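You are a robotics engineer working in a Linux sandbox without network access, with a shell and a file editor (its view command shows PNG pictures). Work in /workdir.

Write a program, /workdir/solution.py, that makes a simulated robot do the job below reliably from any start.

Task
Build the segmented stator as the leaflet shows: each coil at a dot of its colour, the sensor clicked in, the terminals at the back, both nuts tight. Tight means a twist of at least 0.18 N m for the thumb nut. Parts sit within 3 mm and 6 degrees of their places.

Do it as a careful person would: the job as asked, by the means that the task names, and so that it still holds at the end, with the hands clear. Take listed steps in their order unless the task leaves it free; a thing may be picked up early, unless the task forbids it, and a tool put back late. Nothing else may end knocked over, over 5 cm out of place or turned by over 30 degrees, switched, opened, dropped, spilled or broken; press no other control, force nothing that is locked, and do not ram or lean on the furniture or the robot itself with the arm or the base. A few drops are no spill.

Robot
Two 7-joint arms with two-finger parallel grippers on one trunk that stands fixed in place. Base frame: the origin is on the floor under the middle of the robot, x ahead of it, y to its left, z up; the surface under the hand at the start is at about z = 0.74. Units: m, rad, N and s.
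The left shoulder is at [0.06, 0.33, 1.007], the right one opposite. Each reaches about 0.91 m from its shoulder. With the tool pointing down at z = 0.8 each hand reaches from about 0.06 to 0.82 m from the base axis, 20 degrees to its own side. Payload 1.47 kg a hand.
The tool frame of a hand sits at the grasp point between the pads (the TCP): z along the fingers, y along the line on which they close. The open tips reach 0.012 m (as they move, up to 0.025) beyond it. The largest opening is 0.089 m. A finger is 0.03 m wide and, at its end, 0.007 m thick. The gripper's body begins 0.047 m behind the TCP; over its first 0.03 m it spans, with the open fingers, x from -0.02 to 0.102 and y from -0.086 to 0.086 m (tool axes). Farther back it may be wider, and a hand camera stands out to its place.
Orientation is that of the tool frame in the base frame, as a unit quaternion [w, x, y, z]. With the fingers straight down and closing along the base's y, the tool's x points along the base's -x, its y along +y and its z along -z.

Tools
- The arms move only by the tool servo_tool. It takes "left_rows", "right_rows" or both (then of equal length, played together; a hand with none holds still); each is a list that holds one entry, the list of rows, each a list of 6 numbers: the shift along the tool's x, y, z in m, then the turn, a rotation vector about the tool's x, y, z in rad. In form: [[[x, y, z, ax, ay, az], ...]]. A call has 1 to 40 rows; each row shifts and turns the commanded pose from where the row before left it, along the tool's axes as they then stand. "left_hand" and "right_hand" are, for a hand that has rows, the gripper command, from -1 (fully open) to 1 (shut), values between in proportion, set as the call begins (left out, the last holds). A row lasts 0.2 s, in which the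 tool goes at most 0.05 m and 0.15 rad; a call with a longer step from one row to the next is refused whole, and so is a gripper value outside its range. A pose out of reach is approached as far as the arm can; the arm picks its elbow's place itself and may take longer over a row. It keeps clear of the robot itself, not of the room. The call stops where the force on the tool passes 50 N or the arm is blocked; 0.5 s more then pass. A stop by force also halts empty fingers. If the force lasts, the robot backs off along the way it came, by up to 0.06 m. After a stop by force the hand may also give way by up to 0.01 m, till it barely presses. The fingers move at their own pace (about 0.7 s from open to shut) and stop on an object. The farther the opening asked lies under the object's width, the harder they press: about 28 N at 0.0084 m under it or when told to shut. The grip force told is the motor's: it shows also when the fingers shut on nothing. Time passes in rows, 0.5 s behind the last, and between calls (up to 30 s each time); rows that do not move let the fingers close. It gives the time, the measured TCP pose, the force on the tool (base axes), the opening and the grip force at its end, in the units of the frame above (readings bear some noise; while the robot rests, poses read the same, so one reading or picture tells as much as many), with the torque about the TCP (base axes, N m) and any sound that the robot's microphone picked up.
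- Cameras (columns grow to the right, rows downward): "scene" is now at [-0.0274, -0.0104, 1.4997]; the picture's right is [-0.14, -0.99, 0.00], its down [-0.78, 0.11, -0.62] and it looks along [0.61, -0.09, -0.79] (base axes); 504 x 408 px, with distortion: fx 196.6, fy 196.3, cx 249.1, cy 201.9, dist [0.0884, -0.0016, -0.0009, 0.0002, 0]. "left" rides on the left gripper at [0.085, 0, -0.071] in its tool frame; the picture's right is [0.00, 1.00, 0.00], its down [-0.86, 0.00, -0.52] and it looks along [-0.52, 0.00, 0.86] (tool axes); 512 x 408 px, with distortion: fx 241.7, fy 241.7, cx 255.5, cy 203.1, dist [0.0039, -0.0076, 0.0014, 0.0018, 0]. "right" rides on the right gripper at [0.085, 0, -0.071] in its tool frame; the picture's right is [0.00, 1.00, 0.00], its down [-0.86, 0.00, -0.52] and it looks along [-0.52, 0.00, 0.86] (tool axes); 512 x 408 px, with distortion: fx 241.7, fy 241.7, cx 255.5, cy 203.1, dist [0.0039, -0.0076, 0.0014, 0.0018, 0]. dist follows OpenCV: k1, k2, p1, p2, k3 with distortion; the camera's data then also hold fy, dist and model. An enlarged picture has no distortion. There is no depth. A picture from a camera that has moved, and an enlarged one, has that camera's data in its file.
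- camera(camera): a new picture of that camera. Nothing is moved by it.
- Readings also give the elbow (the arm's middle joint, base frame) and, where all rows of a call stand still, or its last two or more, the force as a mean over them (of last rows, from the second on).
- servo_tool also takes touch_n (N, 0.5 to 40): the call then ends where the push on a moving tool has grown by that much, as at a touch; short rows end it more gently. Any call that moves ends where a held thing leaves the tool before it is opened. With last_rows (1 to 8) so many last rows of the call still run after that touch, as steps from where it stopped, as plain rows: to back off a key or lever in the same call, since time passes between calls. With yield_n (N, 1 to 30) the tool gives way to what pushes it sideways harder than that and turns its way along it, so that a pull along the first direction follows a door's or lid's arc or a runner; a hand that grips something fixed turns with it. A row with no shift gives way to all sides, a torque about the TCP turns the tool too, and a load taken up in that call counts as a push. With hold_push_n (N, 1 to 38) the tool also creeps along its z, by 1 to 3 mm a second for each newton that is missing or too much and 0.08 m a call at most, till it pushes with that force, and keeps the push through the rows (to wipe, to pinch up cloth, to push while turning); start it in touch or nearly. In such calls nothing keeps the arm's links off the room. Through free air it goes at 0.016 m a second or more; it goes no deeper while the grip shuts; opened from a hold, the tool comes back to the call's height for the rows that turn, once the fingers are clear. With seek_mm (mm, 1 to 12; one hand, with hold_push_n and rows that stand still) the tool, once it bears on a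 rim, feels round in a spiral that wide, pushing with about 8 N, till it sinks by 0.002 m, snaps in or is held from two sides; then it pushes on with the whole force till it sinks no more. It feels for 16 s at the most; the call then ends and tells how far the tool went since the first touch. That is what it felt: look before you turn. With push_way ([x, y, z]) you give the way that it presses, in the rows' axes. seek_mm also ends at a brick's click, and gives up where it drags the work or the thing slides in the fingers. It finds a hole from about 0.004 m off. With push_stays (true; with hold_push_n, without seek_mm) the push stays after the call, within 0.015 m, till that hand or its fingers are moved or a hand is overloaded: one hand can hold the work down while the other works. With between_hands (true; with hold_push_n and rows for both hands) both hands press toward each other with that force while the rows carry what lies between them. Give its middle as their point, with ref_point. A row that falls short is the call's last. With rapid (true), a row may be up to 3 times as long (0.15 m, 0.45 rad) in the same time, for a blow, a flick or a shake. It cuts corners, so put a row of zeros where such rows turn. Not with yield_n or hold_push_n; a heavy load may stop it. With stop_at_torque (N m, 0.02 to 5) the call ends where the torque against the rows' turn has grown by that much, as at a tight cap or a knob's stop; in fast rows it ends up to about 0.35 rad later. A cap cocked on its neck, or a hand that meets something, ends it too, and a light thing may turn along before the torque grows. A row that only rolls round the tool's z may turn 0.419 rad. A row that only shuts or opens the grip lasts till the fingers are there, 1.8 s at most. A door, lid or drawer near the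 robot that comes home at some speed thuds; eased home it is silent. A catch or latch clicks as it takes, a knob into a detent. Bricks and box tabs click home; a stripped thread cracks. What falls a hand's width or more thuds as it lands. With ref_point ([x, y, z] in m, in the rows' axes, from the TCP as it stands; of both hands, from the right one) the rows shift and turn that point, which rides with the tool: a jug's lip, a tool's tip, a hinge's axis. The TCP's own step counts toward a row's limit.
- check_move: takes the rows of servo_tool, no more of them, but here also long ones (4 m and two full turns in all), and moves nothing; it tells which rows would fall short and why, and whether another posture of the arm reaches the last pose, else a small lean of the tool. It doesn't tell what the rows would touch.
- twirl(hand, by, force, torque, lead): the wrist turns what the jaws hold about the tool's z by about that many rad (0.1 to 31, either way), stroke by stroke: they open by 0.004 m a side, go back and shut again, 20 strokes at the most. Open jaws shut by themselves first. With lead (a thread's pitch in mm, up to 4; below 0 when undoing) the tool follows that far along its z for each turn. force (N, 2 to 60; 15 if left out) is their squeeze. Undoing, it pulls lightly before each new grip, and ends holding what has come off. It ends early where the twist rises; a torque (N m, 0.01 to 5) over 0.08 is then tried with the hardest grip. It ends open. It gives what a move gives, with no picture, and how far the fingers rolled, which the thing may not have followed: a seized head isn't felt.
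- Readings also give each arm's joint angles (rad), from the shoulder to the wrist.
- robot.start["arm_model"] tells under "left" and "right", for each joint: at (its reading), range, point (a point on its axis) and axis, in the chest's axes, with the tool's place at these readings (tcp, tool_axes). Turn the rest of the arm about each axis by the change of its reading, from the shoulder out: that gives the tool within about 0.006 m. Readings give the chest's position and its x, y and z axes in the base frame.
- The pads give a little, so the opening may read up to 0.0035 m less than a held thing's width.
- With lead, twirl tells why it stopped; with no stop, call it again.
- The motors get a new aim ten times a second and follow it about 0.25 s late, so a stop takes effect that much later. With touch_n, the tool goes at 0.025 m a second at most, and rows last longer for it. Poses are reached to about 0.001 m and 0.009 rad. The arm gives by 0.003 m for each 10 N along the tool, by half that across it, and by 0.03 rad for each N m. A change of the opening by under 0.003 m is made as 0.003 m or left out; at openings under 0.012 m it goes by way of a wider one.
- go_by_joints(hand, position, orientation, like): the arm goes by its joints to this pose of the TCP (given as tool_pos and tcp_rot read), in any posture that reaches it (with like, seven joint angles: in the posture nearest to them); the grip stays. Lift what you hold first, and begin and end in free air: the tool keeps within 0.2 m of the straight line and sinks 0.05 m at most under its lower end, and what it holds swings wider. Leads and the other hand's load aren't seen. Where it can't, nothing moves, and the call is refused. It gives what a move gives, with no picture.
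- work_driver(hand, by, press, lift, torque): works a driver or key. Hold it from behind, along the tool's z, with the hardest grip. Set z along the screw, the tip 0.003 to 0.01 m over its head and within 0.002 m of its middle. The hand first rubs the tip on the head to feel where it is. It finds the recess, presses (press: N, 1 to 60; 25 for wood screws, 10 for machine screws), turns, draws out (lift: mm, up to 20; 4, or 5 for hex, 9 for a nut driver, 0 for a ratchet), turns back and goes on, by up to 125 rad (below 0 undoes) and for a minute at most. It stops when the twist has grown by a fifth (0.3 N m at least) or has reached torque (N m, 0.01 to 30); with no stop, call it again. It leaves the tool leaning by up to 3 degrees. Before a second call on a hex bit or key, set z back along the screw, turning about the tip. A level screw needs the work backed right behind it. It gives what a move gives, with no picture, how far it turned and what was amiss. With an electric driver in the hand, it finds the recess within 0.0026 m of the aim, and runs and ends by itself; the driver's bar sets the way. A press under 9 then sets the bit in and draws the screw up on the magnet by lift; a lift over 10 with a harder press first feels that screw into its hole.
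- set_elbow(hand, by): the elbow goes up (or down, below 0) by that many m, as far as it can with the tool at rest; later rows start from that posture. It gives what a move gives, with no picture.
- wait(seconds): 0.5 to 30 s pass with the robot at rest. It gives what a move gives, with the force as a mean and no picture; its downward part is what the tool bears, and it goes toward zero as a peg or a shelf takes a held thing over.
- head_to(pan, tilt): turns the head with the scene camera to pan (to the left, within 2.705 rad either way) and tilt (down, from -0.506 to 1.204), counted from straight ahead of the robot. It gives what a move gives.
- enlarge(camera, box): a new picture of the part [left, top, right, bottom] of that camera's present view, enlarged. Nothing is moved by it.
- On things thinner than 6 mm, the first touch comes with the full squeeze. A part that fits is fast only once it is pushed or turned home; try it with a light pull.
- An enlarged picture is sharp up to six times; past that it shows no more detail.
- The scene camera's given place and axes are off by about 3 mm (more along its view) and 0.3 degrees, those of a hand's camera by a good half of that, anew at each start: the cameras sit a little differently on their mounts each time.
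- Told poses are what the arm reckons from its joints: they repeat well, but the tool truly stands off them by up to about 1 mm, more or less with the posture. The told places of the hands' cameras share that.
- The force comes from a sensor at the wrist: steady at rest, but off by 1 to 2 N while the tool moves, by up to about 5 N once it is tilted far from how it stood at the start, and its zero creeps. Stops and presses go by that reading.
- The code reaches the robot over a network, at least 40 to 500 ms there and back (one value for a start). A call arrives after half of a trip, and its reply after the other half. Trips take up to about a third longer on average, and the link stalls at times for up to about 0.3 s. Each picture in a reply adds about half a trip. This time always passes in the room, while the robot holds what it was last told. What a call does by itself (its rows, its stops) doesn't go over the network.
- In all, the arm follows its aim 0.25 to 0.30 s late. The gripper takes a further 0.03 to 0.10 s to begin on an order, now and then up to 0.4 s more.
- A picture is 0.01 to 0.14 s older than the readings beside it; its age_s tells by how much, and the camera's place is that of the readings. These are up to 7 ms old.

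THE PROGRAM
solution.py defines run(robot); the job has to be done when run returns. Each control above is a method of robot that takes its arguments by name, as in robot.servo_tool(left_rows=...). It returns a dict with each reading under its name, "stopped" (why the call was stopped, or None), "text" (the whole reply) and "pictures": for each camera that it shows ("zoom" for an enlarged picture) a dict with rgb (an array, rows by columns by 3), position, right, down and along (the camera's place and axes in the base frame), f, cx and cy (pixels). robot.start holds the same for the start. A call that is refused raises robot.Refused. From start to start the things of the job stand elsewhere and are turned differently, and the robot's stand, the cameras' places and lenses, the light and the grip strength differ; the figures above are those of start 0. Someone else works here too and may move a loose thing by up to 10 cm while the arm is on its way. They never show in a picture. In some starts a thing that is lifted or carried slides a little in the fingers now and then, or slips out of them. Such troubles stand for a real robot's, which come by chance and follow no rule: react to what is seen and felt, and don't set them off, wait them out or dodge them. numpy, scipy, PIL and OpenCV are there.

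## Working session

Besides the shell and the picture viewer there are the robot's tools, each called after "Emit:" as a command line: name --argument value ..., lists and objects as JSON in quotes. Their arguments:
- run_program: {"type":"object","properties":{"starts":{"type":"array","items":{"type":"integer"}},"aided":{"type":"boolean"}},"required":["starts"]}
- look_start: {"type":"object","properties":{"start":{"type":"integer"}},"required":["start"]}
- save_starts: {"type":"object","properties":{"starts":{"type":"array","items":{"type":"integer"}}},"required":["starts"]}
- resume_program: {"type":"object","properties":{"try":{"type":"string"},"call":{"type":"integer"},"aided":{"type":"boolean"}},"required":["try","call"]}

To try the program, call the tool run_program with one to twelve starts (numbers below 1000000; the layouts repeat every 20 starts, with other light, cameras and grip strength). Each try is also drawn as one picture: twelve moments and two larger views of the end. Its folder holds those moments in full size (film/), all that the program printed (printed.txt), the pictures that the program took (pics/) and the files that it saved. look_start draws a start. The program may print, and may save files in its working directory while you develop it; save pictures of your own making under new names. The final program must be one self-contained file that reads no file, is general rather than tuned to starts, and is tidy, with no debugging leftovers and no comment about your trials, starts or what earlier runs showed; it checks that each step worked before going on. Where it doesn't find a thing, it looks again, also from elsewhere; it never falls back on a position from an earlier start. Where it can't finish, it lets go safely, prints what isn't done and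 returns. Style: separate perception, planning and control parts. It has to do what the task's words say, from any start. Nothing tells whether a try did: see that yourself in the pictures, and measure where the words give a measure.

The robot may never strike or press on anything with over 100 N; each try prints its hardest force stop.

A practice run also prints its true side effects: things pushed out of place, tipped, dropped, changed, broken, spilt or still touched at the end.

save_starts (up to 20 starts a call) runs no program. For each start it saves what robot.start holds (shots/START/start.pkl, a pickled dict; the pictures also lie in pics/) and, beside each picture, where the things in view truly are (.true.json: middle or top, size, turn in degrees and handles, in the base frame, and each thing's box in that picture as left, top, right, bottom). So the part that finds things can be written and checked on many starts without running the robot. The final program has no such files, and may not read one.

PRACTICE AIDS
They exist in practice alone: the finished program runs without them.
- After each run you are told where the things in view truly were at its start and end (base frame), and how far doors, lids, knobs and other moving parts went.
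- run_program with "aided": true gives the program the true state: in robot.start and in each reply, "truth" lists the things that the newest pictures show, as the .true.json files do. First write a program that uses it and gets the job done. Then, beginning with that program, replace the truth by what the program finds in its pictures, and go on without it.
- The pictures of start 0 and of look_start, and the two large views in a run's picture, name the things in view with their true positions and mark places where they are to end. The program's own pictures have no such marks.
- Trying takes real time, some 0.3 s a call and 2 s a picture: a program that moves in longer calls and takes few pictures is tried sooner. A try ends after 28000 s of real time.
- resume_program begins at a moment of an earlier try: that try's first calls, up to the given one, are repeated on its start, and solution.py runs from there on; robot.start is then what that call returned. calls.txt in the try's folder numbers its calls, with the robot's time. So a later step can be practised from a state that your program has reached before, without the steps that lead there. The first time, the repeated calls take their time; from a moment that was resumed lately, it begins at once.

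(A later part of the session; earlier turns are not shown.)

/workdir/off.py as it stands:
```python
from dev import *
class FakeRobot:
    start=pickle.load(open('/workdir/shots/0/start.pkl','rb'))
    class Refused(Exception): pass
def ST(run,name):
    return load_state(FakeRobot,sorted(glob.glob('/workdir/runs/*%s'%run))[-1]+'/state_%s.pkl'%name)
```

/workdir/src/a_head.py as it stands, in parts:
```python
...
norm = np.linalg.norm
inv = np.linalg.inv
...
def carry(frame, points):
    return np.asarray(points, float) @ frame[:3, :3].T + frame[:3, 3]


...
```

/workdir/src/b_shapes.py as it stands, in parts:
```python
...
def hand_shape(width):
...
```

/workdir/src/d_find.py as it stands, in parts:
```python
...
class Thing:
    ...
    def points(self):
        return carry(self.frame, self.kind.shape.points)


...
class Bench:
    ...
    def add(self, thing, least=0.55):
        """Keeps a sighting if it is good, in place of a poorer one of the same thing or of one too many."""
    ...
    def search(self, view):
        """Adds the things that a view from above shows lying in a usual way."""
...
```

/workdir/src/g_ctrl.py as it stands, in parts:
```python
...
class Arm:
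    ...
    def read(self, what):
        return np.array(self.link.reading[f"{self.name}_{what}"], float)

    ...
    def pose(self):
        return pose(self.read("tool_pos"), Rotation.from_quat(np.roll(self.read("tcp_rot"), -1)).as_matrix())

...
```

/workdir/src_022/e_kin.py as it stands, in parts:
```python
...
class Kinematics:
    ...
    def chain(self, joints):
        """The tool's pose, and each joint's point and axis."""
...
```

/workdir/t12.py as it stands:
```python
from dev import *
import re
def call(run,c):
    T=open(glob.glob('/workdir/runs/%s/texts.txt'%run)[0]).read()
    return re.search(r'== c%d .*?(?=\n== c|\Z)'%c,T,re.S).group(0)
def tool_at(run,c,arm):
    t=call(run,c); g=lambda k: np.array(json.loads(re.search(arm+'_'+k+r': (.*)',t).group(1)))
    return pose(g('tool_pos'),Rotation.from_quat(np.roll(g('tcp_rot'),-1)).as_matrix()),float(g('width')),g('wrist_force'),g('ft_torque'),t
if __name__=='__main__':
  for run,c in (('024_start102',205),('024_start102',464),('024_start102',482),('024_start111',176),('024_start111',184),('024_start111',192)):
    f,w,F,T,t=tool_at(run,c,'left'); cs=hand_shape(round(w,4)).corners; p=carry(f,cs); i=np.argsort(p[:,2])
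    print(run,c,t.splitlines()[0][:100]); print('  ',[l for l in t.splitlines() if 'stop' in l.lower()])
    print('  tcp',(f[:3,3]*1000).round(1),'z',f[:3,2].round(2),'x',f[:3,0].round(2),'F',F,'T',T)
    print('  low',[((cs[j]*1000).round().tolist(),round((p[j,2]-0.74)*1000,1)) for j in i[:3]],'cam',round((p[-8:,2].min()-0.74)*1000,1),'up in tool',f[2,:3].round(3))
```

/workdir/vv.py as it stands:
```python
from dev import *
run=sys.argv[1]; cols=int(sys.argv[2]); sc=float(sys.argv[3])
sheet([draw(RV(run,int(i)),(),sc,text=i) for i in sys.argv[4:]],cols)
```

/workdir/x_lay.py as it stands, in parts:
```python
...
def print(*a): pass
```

```bash
cd /workdir; python sm.py 025 | cut -c1-170 | awk '!(/did not get/ && n++>3)' | head -70; grep -E "twirl|nut " runs/025_start201/log.txt | cut -c1-230 | tail -24
```

```text
== 025_start201 [1214 c512 v106] nut 5
   [606 c351 v67] red_ring TROUBLE the red ring has left the fingers
   [618 c360 v71] red_ring found red ring <[447.9, -243.9, 757.2] y-76.7 t9.1> 0.93
   [674 c392 v78] yellow_ring held 0.92 [0.16, -0.82, 3.13, -1.58, -1.75, -3.21, 20.4]
   [722 c426 v85] grey_ring TROUBLE the grey ring has left the fingers
   [737 c435 v89] grey_ring found grey ring <[518.6, 2.4, 758.9] y162.4 t0.9> 0.8455
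   nuts: 55.95 1.00 | 53.67 1.00 | 55.82 1.00 | 53.56 1.00 | 52.74 0.98 | 53.12 0.91 | 52.76 0.99
   heard: ['snap']
== 025_start206 [1267 c561 v123] nut 5
   [324 c190 v42] yellow_coil_in_slot_7 TROUBLE the yellow coil has left the fingers
   [351 c208 v50] yellow_coil_in_slot_7 found yellow coil <[417.6, 141.9, 769.7] y-3.6 t0.2> 0.8171 [0.4228, 0.1412, 0.7924]
   [514 c298 v64] blue_coil_in_slot_8 TROUBLE the blue coil has left the fingers
   [539 c316 v72] blue_coil_in_slot_8 found blue coil <[473.6, 139.3, 770.0] y-8.3 t0.1> 0.8216 [0.4818, 0.1372, 0.7904]
   sensor puts 3
   red_ring puts 2
   [768 c449 v95] blue_ring TROUBLE the blue ring has left the fingers
   [782 c459 v99] blue_ring found blue ring <[611.7, -627.3, 753.0] y-169.4 t6.6> 0.93
   left_thumb_nut puts 2
   nuts: 56.08 0.8881 | 52.53 0.96 | 55.76 1.00 | 53.67 0.94 | 52.23 0.99 | 52.46 0.95 | 52.37 0.99
   heard: ['snap']
== 025_start208 [2487 c1138 v277] TROU
   red_coil_in_slot_10 puts 4
   sensor puts 3
   red_ring puts 5
   [944 c464 v88] left_thumb_nut held 0.8966 [-2.26, 0.02, -0.47, 0.4, -0.44, -0.0, 25.6]
   left_thumb_nut puts 4
   [1148 c489 v92] right_thumb_nut TROUBLE the fingers closed to 0 mm at the thumb nut
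   [1187 c494 v94] right_thumb_nut seen thumb nut <[294.8, -308.5, 751.6] y8.1 t0.8> 0.00 [0.6, 1.3, 0.0]
   [1187 c494 v94] right_thumb_nut TROUBLE the thumb nut is no longer where it was seen
   [1511 c652 v139] right_thumb_nut TROUBLE no thumb nut was found
   [1834 c814 v185] right_thumb_nut TROUBLE no thumb nut was found
   [2161 c976 v231] right_thumb_nut TROUBLE no thumb nut was found
   [2487 c1138 v277] right_thumb_nut TROUBLE no thumb nut was found
   nuts: 56.09 1.00 | 53.54 1.00
   heard: ['snap']
== 025_start212 [666 c431 v98] TROUBLE
   [498 c304 v60] sensor TROUBLE the left hand did not get to [ 0.308 -0.185  0.888]
   [506 c310 v62] sensor TROUBLE the left hand did not get to [ 0.309 -0.184  0.888]
   [516 c317 v64] sensor TROUBLE the left hand did not get to [ 0.308 -0.184  0.888]
   [524 c323 v66] sensor TROUBLE the left hand did not get to [ 0.309 -0.184  0.888]
   heard: []
[110 c57 v22] thumb nut <[206.9, -164.3, 753.1] y-71.4 t1.2> 0.99
[110 c57 v22] thumb nut <[210.7, -48.5, 752.8] y70.4 t1.4> 1.00
[779 c458 v95] seen thumb nut <[210.4, -50.7, 750.5] y65.6 t0.5> 1.00 [-0.32, -2.21, -2.31]
[788 c462 v95] grip thumb nut right 0.00 0.00 left -0.09 width 25.60 [-0.4, -0.9, 0.1] [0.96, -0.07, 0.12, 2.81, 0.0, 0.39, -1.16]
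[858 c469 v96] twirl 20 <[445.0, -43.6, 865.0] y-67.4 t179.2> None fingers rolled: 19.897 strokes: 7
[858 c470 v97] nut 55.95 1.00
[918 c471 v97] twirl 16.63 <[444.5, -43.8, 863.3] y-118.1 t178.7> None fingers rolled: 15.708 strokes: 6
[918 c472 v98] nut 53.67 1.00
[930 c480 v100] seen thumb nut <[206.1, -163.1, 750.6] y-67.6 t0.3> 1.00 [-0.87, 1.18, -2.43]
[939 c484 v100] grip thumb nut left 0.00 0.00 left 0.04 width 25.20 [-0.4, 0.0, -0.4] [1.23, 0.44, 0.05, 2.07, -0.03, 0.63, 0.2]
[1010 c491 v101] twirl 20 <[445.4, -176.1, 864.6] y-71.1 t179.0> None fingers rolled: 19.199 strokes: 7
[1010 c492 v102] nut 55.82 1.00
[1070 c493 v102] twirl 15.85 <[445.0, -175.6, 863.2] y-163.7 t179.2> None fingers rolled: 15.708 strokes: 6
[1070 c494 v103] nut 53.56 1.00
[1104 c495 v103] twirl 12 <[444.9, -175.2, 862.5] y100.4 t179.1> the twist at the wrist rose to the torque asked for fingers rolled: 3.613 strokes: 4
[1104 c496 v104] nut 52.74 0.98
[1136 c503 v104] twirl 12 <[445.1, -43.8, 862.0] y0.0 t179.9> the twist at the wrist rose to the torque asked for fingers rolled: 3.089 strokes: 3
[1136 c504 v105] nut 53.12 0.91
[1214 c511 v105] twirl 12 <[444.4, -176.0, 861.5] y180.0 t179.9> the twist at the wrist rose to the torque asked for fingers rolled: 4.573 strokes: 7
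[1214 c512 v106] nut 52.76 0.99
```

View /workdir/runs/025_start201/film.png

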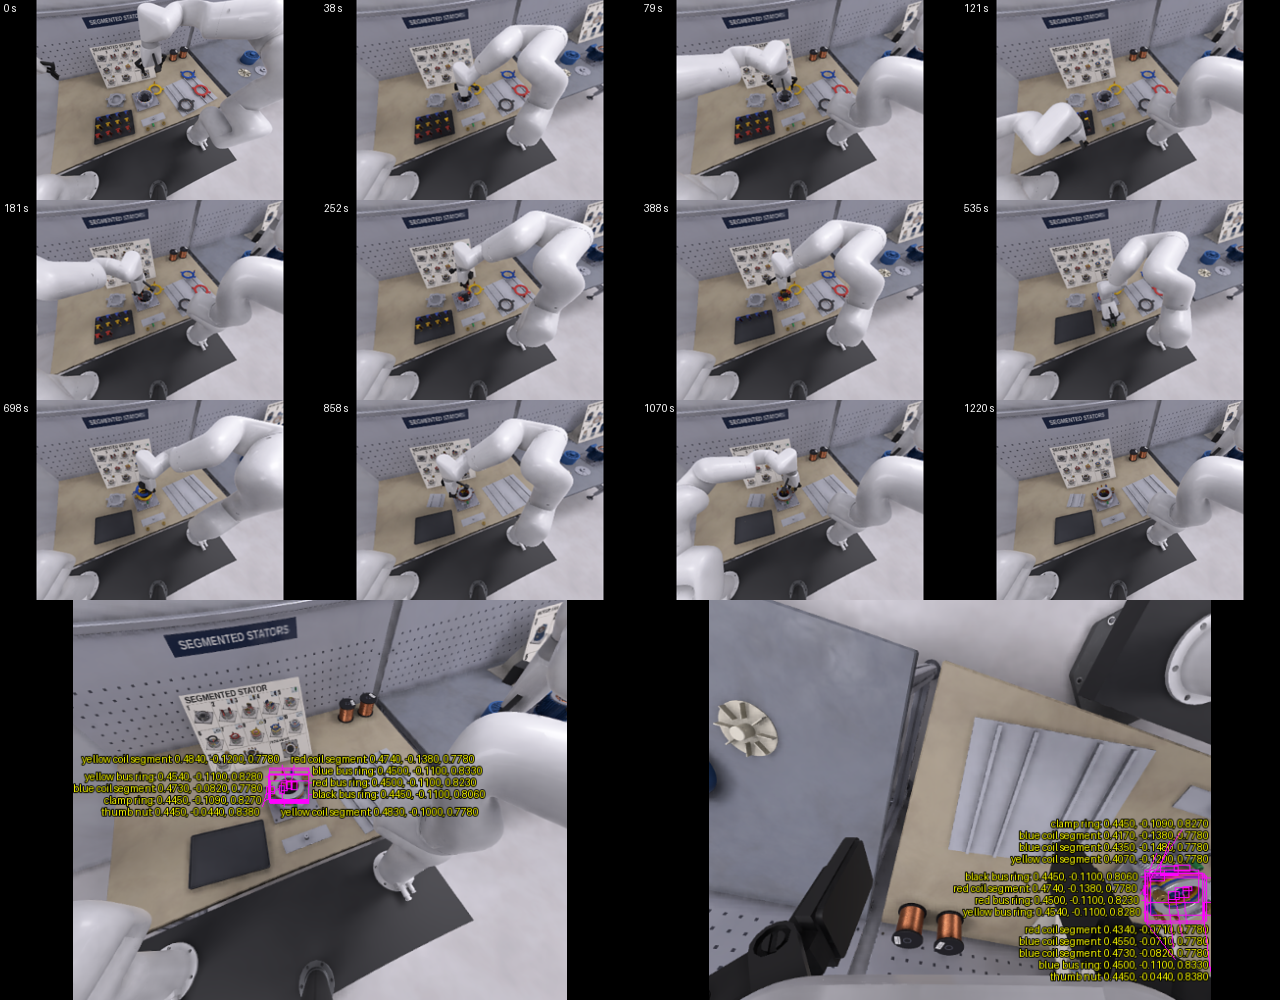

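```bash
cd /workdir && python - <<'EOF'
from t12 import *
for c in (301,302,303): print(call('025_start212',c)[:1500]); print()
EOF
grep -n "c29[0-9]\|c30[0-4]" runs/025_start212/log.txt | cut -c1-200; grep -A12 "STATE right_thumb" runs/025_start208/log.txt | cut -c1-180; grep "nut" runs/025_start208/log.txt | head -3; python vv.py 025_start208 4 0.62 91 92 93 94 95 96 97 98
```

```text
== c301 servo_tool {'left_rows': 4, 'left_hand': 0.463963963963964}
clock: 493.1
left_tool_pos: [0.3139, -0.1769, 0.8848]
left_tcp_rot: [-0.001, -0.4, 0.916, 0.002]
left_wrist_force: [-0.5, 0.1, -0.2]
left_ft_torque: [-0.01, -0.07, -0.01]
left_width: 0.0235
left_finger_force: 0.1
left_joint angles: [1.084, 0.403, 0.026, 1.752, -0.009, 0.99, -1.206]
left_elbow: [0.1349, 0.1849, 1.256]
right_tool_pos: [0.2498, -0.6598, 1.0802]
right_tcp_rot: [0.0, -0.15, 0.989, -0.002]
right_wrist_force: [0.4, -0.2, 0.4]
right_ft_torque: [0.02, 0.05, -0.01]
right_width: 0.0888
right_finger_force: 0.0
right_joint angles: [-1.028, -0.333, -0.017, 2.054, -0.007, 1.417, 1.798]
right_elbow: [0.0349, -0.2909, 1.3009]
left joints allow a turn about the tool's z of: [1.92, -4.887]
chest position: [0.0001, -0.0, 1.0071]
chest axes: [[1.0, 0.0, 0.0], [0.0, 1.0, 0.0], [0.0, 0.0, 1.0]]
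head pan, tilt: [-0.517, 0.988]

== c302 enlarge {'camera': 'left', 'box': [182, 114, 327, 230]}
3.52 times; it has an f, cx and cy of its own

== c303 servo_tool {'left_rows': 8, 'left_hand': 0.463963963963964}
clock: 497.4
left_tool_pos: [0.3078, -0.1826, 0.8879]
left_tcp_rot: [0.281, -0.384, 0.866, 0.153]
left_wrist_force: [-0.3, -0.1, 0.1]
left_ft_torque: [0.03, -0.03, -0.03]
left_width: 0.0235
left_finger_force: 0.0
left_joint angles: [0.843, 0.927, 0.862, 1.197, -1.025, 1.859, -0.646]
left_elbow: [0.2001, 0.113, 1.1559]
left hand out of reach, approached as far as the arm can: row 7 (row 7: the arm would meet the other arm; short by 0.001 m and 0.07 rad)
right_tool_pos: [0.2498, -0.6597, 1.0802]
right_tcp_rot: [0.0, -0.15, 0.989, -0.002]
right_wrist_force: [0.7, -0.1, 0.5]
right_ft_torque: [0.0, 0.07, 0.0]
right_width: 0.0888
right_finger_force: 0.0
right_joint angles: [-1.028, -0.333, -0.017, 2.054, -0.007, 1.419, 1.798]
right_elbow: [0.0349, -0.2909, 1.3009]
left joints allow a turn about the tool's z of: [2.443, -0.175]
chest position: [0.0001, -0.0, 1.0071]
chest axes: [[1.0, 0.0, 0.0], [0.0, 1.0, 0.0], [0.0, 0.0, 1.0]]
head pan, tilt: [-0.517, 0.988]

105:[474 c290 v58] put [0.0, 0.0] height 9.50 left -0.85 [-1.1, -0.2, -1.7] [-0.2, -0.78]
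106:[479 c294 v58] press -0.14 [0.8, 0.0, 0.6] []
107:[479 c294 v58] STATE sensor
108:[493 c302 v60] seen sensor <[314.3, -177.6, 745.9] y-129.2 t90.1> 0.8880 [-0.11, -0.47, -3.12]
109:[493 c302 v60] post None
110:[497 c303 v60] late [-0.7, 1.94, -0.37]
111:[498 c304 v60] then [-0.9, 1.84, -0.37]
112:[498 c304 v60] TROUBLE the left hand did not get to [ 0.308 -0.185  0.888]
[1080 c476 v90] STATE right_thumb_nut
[1107 c484 v92] seen thumb nut <[294.2, -309.8, 751.0] y130.8 t0.8> 1.00 [2.08, -0.76, -3.14]
[1107 c484 v92] post None
[1146 c488 v92] grip thumb nut left 0.00 0.00 left 0.05 width 0.00 [1.3, 0.0, 0.7] [1.23, 0.97, -0.0, 1.14, -0.01, 1.03, -0.2]
[1148 c489 v92] TROUBLE the fingers closed to 0 mm at the thumb nut
[1187 c494 v94] seen thumb nut <[294.8, -308.5, 751.6] y8.1 t0.8> 0.00 [0.6, 1.3, 0.0]
[1187 c494 v94] TROUBLE the thumb nut is no longer where it was seen
[1213 c505 v97] late [63.07, 35.02, 18.28]
[1214 c506 v97] then [62.67, 35.32, 17.28]
[1216 c507 v97] late [42.68, 35.49, 13.41]
[1217 c508 v97] then [42.78, 35.59, 13.41]
[1221 c509 v97] late [39.76, 22.72, 7.11]
[1222 c510 v97] then [39.76, 22.72, 7.21]
[128 c57 v22] thumb nut <[295.0, -110.2, 753.3] y41.5 t1.0> 1.00
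[128 c57 v22] thumb nut <[292.1, -309.0, 754.1] y132.4 t0.7> 0.97
[918 c451 v85] STATE left_thumb_nut
```

View /workdir/my/a.png

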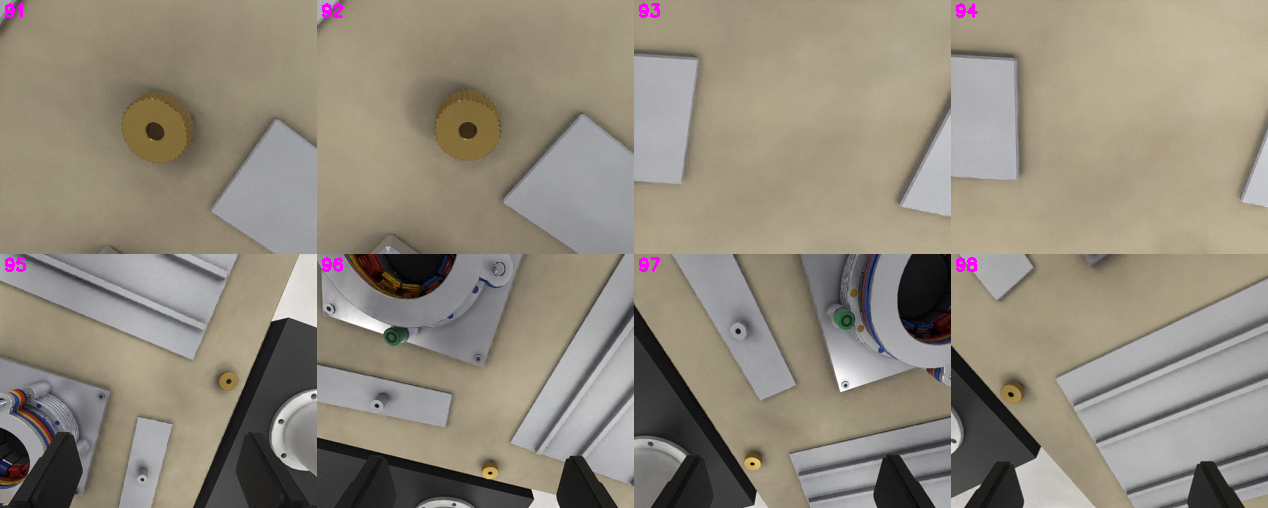

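```bash
cd /workdir && cat > t13.py <<'EOF'
from off import *
import re,collections
b=ST('025_start212','sensor'); K={n:a.kinematics for n,a in b.arms.items()}
rows=[]; why=collections.Counter()
for d in sorted(glob.glob('/workdir/runs/02*')):
    try: T=open(d+'/texts.txt').read()
    except: continue
    for t in T.split('== c')[1:]:
        h=t.splitlines()[0]
        if 'servo_tool' not in h and 'go_by' not in h: continue
        arm='left' if 'left' in h else 'right'
        g=lambda k,a=arm: np.array(json.loads(re.search(a+'_'+k+r': (.*)',t).group(1)))
        m=re.search(r'out of reach.*',t); reason=re.findall(r'row \d+: ([^;]*);',m.group(0))[-1] if m and re.findall(r'row \d+: ([^;]*);',m.group(0)) else (m.group(0)[:80] if m else None)
        why[reason]+=1
        f=pose(g('tool_pos'),Rotation.from_quat(np.roll(g('tcp_rot'),-1)).as_matrix())
        rows.append((d[-12:],h.split()[0],arm,reason,f,g('joint angles'),float(g('width')),g('joint angles','left' if arm=='right' else 'right')))
print(why); pickle.dump(rows,open('my/rows.pkl','wb'))
for n in K: print(n,K[n].points.round(3).tolist(), (carry(inv(K[n].tool),K[n].points)*1000).round().tolist()[3:])
def gaps(arm,f,j,w,axis):
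    c=carry(f,hand_shape(round(max(w,0),3)).corners); _,p,_=K[arm].chain(j)
    line=carry(f,np.linspace((0,0,0),(0,0,-0.3),7))
    cam=carry(f,(0.085,0,-0.09))
    return [round(norm(x[...,:2]-axis,axis=-1).min()*1000) for x in (c,line,cam,p[5])]
seen=set()
for d,c,arm,reason,f,j,w,oj in rows:
    if reason and 'arm' in reason or reason and 'robot' in reason:
        key=(arm,reason,tuple((f[:3,3]*50).round()),tuple((f[:3,0]*3).round()))
        if key in seen: continue
        seen.add(key); other='left' if arm=='right' else 'right'
        print(d,c,arm,reason[:40],(f[:3,3]*1000).round().tolist(),'other',gaps(arm,f,j,w,K[other].shoulder[:2]),'own',gaps(arm,f,j,w,K[arm].shoulder[:2])[:3])
ok=[(gaps(arm,f,j,w,K['left' if arm=='right' else 'right'].shoulder[:2]),gaps(arm,f,j,w,K[arm].shoulder[:2])) for d,c,arm,reason,f,j,w,oj in rows if not reason and f[0,3]<0.4]
ok=np.array(ok); print(np.sort(ok[:,0],axis=0)[[0,3,10,30]],np.sort(ok[:,1],axis=0)[[0,3,10,30]])
EOF
python t13.py | cut -c1-260
```

```text
Counter({None: 6613, 'the arm would meet the other arm': 113})
right [[0.06, -0.33, 1.007], [0.06, -0.33, 1.007], [-0.016, -0.475, 1.25], [0.022, -0.45, 1.277], [0.287, -0.236, 1.359], [0.287, -0.236, 1.359], [0.344, -0.185, 1.262]] [[323.0, -264.0, -165.0], [57.0, -51.0, -247.0], [57.0, -51.0, -247.0], [0.0, -0.0, -150.0
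left [[0.06, 0.33, 1.007], [0.06, 0.33, 1.007], [0.009, 0.373, 1.292], [0.055, 0.35, 1.304], [0.368, 0.192, 1.291], [0.368, 0.192, 1.291], [0.436, 0.156, 1.194]] [[380.0, 194.0, -260.0], [67.0, 35.0, -247.0], [67.0, 35.0, -247.0], [-0.0, 0.0, -150.0]]
022_start105 314 left the arm would meet the other arm [276.0, -213.0, 930.0] other [141, 244, 166, 264] own [497, 584, 574]
025_start208 504 left the arm would meet the other arm [258.0, -310.0, 907.0] other [112, 198, 215, 209] own [617, 670, 753]
025_start208 507 left the arm would meet the other arm [262.0, -314.0, 905.0] other [116, 203, 205, 179] own [614, 673, 753]
025_start208 509 left the arm would meet the other arm [244.0, -331.0, 899.0] other [93, 150, 216, 175] own [609, 662, 763]
025_start208 512 left the arm would meet the other arm [242.0, -332.0, 899.0] other [87, 149, 228, 176] own [603, 664, 760]
025_start208 526 left the arm would meet the other arm [290.0, -314.0, 896.0] other [127, 230, 153, 244] own [608, 683, 639]
025_start208 528 left the arm would meet the other arm [290.0, -313.0, 897.0] other [127, 230, 152, 245] own [606, 681, 640]
025_start208 537 left the arm would meet the other arm [241.0, -186.0, 929.0] other [130, 231, 156, 265] own [459, 546, 548]
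025_start208 544 left the arm would meet the other arm [233.0, -229.0, 929.0] other [112, 199, 138, 237] own [519, 584, 650]
025_start208 547 left the arm would meet the other arm [232.0, -230.0, 929.0] other [111, 198, 137, 236] own [520, 586, 651]
025_start208 550 left the arm would meet the other arm [227.0, -242.0, 930.0] other [110, 188, 135, 230] own [520, 585, 662]
025_start208 616 left the arm would meet the other arm [254.0, -230.0, 929.0] other [120, 218, 147, 255] own [517, 592, 644]
025_start208 625 left the arm would meet the other arm [264.0, -260.0, 910.0] other [128, 215, 237, 237] own [579, 624, 710]
025_start208 635 left the arm would meet the other arm [230.0, -331.0, 892.0] other [106, 169, 241, 174] own [600, 681, 649]
025_start208 671 left the arm would meet the other arm [244.0, -327.0, 902.0] other [96, 153, 220, 177] own [606, 661, 760]
025_start208 674 left the arm would meet the other arm [242.0, -328.0, 900.0] other [91, 153, 230, 176] own [603, 664, 757]
025_start208 778 left the arm would meet the other arm [255.0, -229.0, 929.0] other [120, 219, 147, 256] own [515, 591, 643]
025_start208 797 left the arm would meet the other arm [230.0, -331.0, 892.0] other [106, 170, 240, 174] own [601, 682, 647]
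025_start208 998 left the arm would meet the other arm [242.0, -327.0, 900.0] other [92, 153, 227, 177] own [601, 660, 757]
025_start208 1036 left the arm would meet the other arm [226.0, -242.0, 930.0] other [109, 188, 135, 229] own [520, 585, 661]
025_start212 303 left the arm would meet the other arm [308.0, -183.0, 888.0] other [65, 137, 177, 182] own [519, 569, 628]
[[ 64 136 107 174]
 [ 65 137 107 174]
 [ 67 140 135 177]
 [ 70 143 150 182]] [[107 193 135 117]
 [120 202 147 127]
 [136 206 177 131]
 [153 223 196 165]]
```

```bash
cd /workdir && grep " cal " runs/025_start208/log.txt | cut -c1-200; awk '/STATE/{p=($5=="red_coil_in_slot_10"||$5=="sensor"||$5=="red_ring"||$5=="left_thumb_nut")} p' runs/025_start208/log.txt | grep -vE "post|twirl" | cut -c1-135;  awk '/STATE/{p=($5=="sensor"||$5=="red_ring"||$5=="left_thumb_nut")} p' runs/025_start206/log.txt | grep -E "grip|held|dots|put|seated" | cut -c1-135
```

```text
[44 c20 v7] cal right [0.4453, -0.2096, 0.7877] 0.07 0.7877 [1.7, -0.01, 1.3] [0.23, 0.35, 0.01] [1.05, 1.01, 0.95] 0.11 [12, 12, 12, 12, 11, 12] ['yellow', 'blue', 'blue', 'red', 'red', 'yellow', 'ye
[112 c51 v20] cal left [0.4462, -0.2098, 0.7885] -0.22 0.7885 [1.17, 1.11, -0.38] [-0.04, -0.13, 0.21] [1.21, 1.2, 1.15] 0.14 [12, 12, 12, 12, 12, 12] ['yellow', 'blue', 'blue', 'red', 'red', 'yellow'
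[221 c97 v28] STATE red_coil_in_slot_10
[233 c103 v30] seen red coil <[252.1, 92.4, 769.7] y7.0 t0.2> 0.8720 [0.75, -0.15, -0.01]
[241 c107 v30] grip red coil left 0.60 0.60 left -0.21 width 24.00 [-0.1, -0.2, 0.7] [0.9, -0.26, -0.03, 2.83, -0.01, 0.58, 2.58]
[249 c111 v31] held 0.68 [0.49, -0.5, 0.07] [-0.04, 0.05, -0.03] 24.00 [0.94, 1.01, 0.07, 0.74, -0.06, 1.4, 1.24]
[249 c111 v31] dots 7 [0.13, -0.09, -0.09] -0.04 0.03
[254 c113 v31] put [0.0, 0.0] height 0.00 left 32.33 [0.0, 0.1, -0.8] [0.37, 0.66]
[258 c115 v31] put [0.0, 0.0] height 0.00 left 32.33 [-0.2, 0.3, -2.1] [-0.13, -0.04]
[262 c117 v31] put [0.8, 0.0] height 0.00 left 35.13 [-0.1, 0.9, -0.4] [-0.23, -0.07]
[267 c119 v31] put [-0.8, 0.0] height 0.00 left 0.43 [-1.6, 3.2, 0.4] [-0.62, -0.82]
[274 c123 v31] press -0.25 [0.4, -0.6, 0.5] []
[628 c304 v58] STATE sensor
[638 c310 v60] seen sensor <[267.3, -178.9, 750.1] y-114.4 t87.3> 0.92 [0.866, 0.3573, 0.8472]
[653 c314 v60] grip sensor left 10 10.00 left -0.02 width 3.50 [0.8, -0.5, 0.8] [1.15, 0.5, 0.0, 1.96, -0.06, 0.71, -0.79]
[658 c318 v61] held 0.94 [0.4, -0.13, -1.71] [-0.0, -0.29, 0.42] 3.50 [1.1, 1.08, 0.07, 0.88, -0.07, 1.17, -0.94]
[662 c320 v61] put [0.0, 0.0] height 0.50 left 11.29 [0.2, -0.3, 0.6] [0.39, 0.79]
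[681 c329 v63] seen sensor <[343.9, -333.2, 746.2] y55.6 t92.4> 0.8960 [-1.12, 1.79, -1.26]
[694 c333 v63] grip sensor right 1.00 1.52 left 0.24 width 14.10 [0.1, -0.8, 0.2] [0.9, -0.64, -1.58, 2.99, 0.81, 0.26, -2.41]
[702 c335 v63] late [0.29, 1.24, -0.85]
[704 c336 v63] then [0.49, 0.84, -0.85]
[705 c338 v64] held 0.8846 [0.46, 0.04, -0.48] [0.07, -0.02, -0.07] 14.10 [0.18, -0.33, 0.61, 2.88, -1.14, 0.63, -0.84]
[710 c340 v64] put [0.0, 0.0] height 0.50 left 18.06 [0.3, 0.2, 1.3] [1.34, 0.02]
[713 c342 v64] put [0.0, 0.0] height 0.50 left 1.06 [-0.2, -0.3, 3.0] [-0.26, -0.38]
[726 c348 v64] press 0.36 [-0.8, -0.4, 2.0] ['heard: snap']
[766 c368 v68] STATE red_ring
[773 c373 v70] seen red ring <[311.5, -631.3, 758.9] y-3.9 t0.4> 0.91 [0.0047, 0.0697, 0.7864]
[781 c377 v70] grip red ring right 0.00 0.12 left -0.02 width 19.80 [0.0, -0.6, 1.5] [-0.82, 0.2, 0.02, 2.41, 0.0, 0.53, -2.31]
[790 c381 v71] held 0.95 [-1.25, 0.47, 0.36] [0.32, -0.41, -0.64] 19.80 [-0.22, 0.04, 0.49, 2.25, -0.03, 0.86, -1.28]
[794 c383 v71] put [0.0, 0.0] height 0.00 left 14.33 [-0.5, -1.1, -0.6] [0.27, -0.43]
[797 c385 v71] put [0.0, 0.0] height 0.00 left 17.53 [-2.5, -2.9, 0.4] [-0.03, -0.23]
[800 c387 v71] put [0.8, 0.0] height 0.00 left 30.63 [-1.3, -2.4, 0.1] [-0.23, 0.37]
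[802 c389 v71] put [-0.8, 0.0] height 0.00 left 31.43 [-0.2, -1.2, 0.0] [0.97, 0.67]
[804 c391 v72] held 0.96 [-0.1, -0.04, -0.55] [0.77, -0.53, -0.11] 19.80 [-0.2, 0.03, 0.48, 2.26, -0.01, 0.84, -1.28]
[808 c393 v72] put [0.0, 0.0] height 0.00 left 0.58 [-0.6, -1.1, 1.3] [-0.29, -0.46]
[812 c396 v73] seated red ring 0.92 <[0.4, 0.5, -0.1] y-0.2 t0.1>
[918 c451 v85] STATE left_thumb_nut
[928 c456 v87] seen thumb nut <[295.9, -109.6, 753.9] y44.9 t0.6> 1.00 [0.9, 0.61, 0.61]
[939 c460 v87] grip thumb nut right 0.00 0.00 left -0.77 width 25.60 [-0.2, -0.7, 0.3] [0.71, -0.06, 0.04, 2.78, -0.02, 0.42, 0.14]
[944 c464 v88] held 0.8966 [-2.26, 0.02, -0.47] [0.4, -0.44, -0.0] 25.60 [0.56, -0.03, -0.11, 2.33, -0.01, 0.84, -0.06]
[948 c466 v88] put [0.0, 0.0] height 0.00 left 4.77 [-0.1, -0.8, -0.8] [-0.06, -0.42]
[951 c468 v88] put [0.0, 0.0] height 0.00 left 4.67 [-0.8, -1.0, -0.7] [-0.06, -0.02]
[954 c470 v88] put [0.8, 0.0] height 0.00 left 5.37 [-0.5, -0.5, -0.5] [0.34, -0.12]
[956 c472 v88] put [-0.8, 0.0] height 0.00 left 0.57 [-1.1, -3.0, -1.5] [-0.56, -1.11]
[1019 c474 v89] nut 56.09 1.00
[1080 c476 v90] nut 53.54 1.00
[637 c365 v80] grip sensor right 1.00 1.42 left -0.04 width 14.00 [-0.7, 0.0, 0.9] [-0.58, -0.85, 1.86, 2.89, 0.05, 0.15, 1.74]
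[648 c369 v81] held 0.8889 [-0.42, -0.34, -1.89] [0.02, 0.17, -0.02] 14.00 [-1.17, -1.13, 1.48, 2.73, -1.06, -0.73, -1.19]
[650 c371 v81] put [0.0, 0.0] height 1.50 left 16.34 [-1.0, -0.8, 1.0] [-0.04, -0.09]
[652 c373 v81] put [0.0, 0.0] height 1.50 left 16.04 [-0.7, -0.5, 0.3] [0.16, -0.09]
[654 c375 v81] put [0.8, 0.0] height 1.50 left -0.06 [-1.7, -0.8, 0.1] [-0.34, 0.0]
[707 c410 v87] grip red ring right 0.00 0.12 left -0.51 width 20.40 [-0.4, -0.3, 0.0] [-0.6, 0.32, 0.01, 2.2, 0.21, 0.74, 0.09]
[717 c414 v88] held 0.7296 [-1.04, -0.0, 2.06] [0.63, -0.84, 2.09] 20.40 [-0.19, 0.12, 0.52, 2.15, -0.07, 0.89, -1.72]
[717 c414 v88] dots 4 [-0.12, 0.01, -0.08] -0.00 0.06
[719 c416 v88] put [0.0, 0.0] height 0.00 left 17.93 [-1.2, -1.7, -0.4] [-0.26, 0.6]
[723 c418 v88] put [0.0, 0.0] height 0.00 left 1.43 [-0.3, -0.5, 0.7] [0.04, -0.0]
[725 c421 v89] seated red ring 0.8615 <[0.3, 0.2, -0.8] y-0.0 t0.2>
[872 c504 v109] grip thumb nut right 7.00 7.44 left -0.37 width 26.00 [-0.2, -0.4, 0.2] [0.36, 0.11, 0.01, 2.57, 0.0, 0.41, 0.03]
[879 c508 v110] held 1.00 [-1.93, -0.13, 1.65] [-0.0, 0.45, -0.0] 26.00 [0.45, 0.39, -0.11, 2.93, -0.18, -0.97, 0.01]
[881 c510 v110] put [0.0, 0.0] height 0.00 left 0.36 [-0.9, -1.1, -1.0] [0.75, -0.25]
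[902 c520 v112] grip thumb nut right 0.00 0.00 left 0.14 width 25.60 [-0.1, -0.5, 0.2] [0.44, 0.2, 0.0, 2.45, 0.0, 0.49, -2.52]
[907 c524 v113] held 0.8539 [-1.18, -0.23, 0.92] [0.17, -0.06, 0.0] 25.60 [0.42, 0.32, 0.04, 1.87, -0.02, 0.95, -2.68]
[907 c524 v113] dots 4 [-0.7, 0.18, -0.08] 0.21 0.08
[909 c526 v113] put [0.0, 0.0] height 0.00 left 0.49 [0.3, -0.5, 0.5] [0.47, 0.15]
```

```bash
cd /workdir && python - <<'EOF'
from t12 import *
for c in (319,320): 
    t=call('025_start208',c); print('\n'.join(l for l in t.splitlines() if not l.startswith(('right','chest','head'))))
EOF
python vv.py 025_start208 4 0.62 60 61 62 63
```

```text
== c319 servo_tool {'left_rows': 1}
clock: 660.4
left_tool_pos: [0.3599, -0.3084, 0.7776]
left_tcp_rot: [0.0, -0.502, 0.865, 0.0]
left_wrist_force: [0.5, -0.6, 0.2]
left_ft_torque: [0.07, 0.06, -0.01]
left_width: 0.0035
left_finger_force: 25.7
left_joint angles: [1.098, 1.101, 0.07, 0.888, -0.068, 1.154, -0.932]
left_elbow: [0.186, 0.0741, 1.093]
left joints allow a turn about the tool's z of: [2.269, -4.189]
== c320 servo_tool {'left_rows': 3, 'touch_n': np.float64(5.000037885419931)}
clock: 661.8
left_tool_pos: [0.3597, -0.3088, 0.7772]
left_tcp_rot: [0.0, -0.502, 0.865, -0.001]
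left_wrist_force: [0.2, -0.3, 0.6]
left_ft_torque: [0.06, 0.06, -0.01]
left_width: 0.0035
left_finger_force: 25.8
left_joint angles: [1.098, 1.101, 0.072, 0.892, -0.07, 1.15, -0.93]
left_elbow: [0.1861, 0.075, 1.093]
left joints allow a turn about the tool's z of: [2.269, -4.189]
stopped in row 3 (left hand): the force on the tool changed by as much as was asked; the commanded pose now lies on the row's line, as far along as the tool got
```

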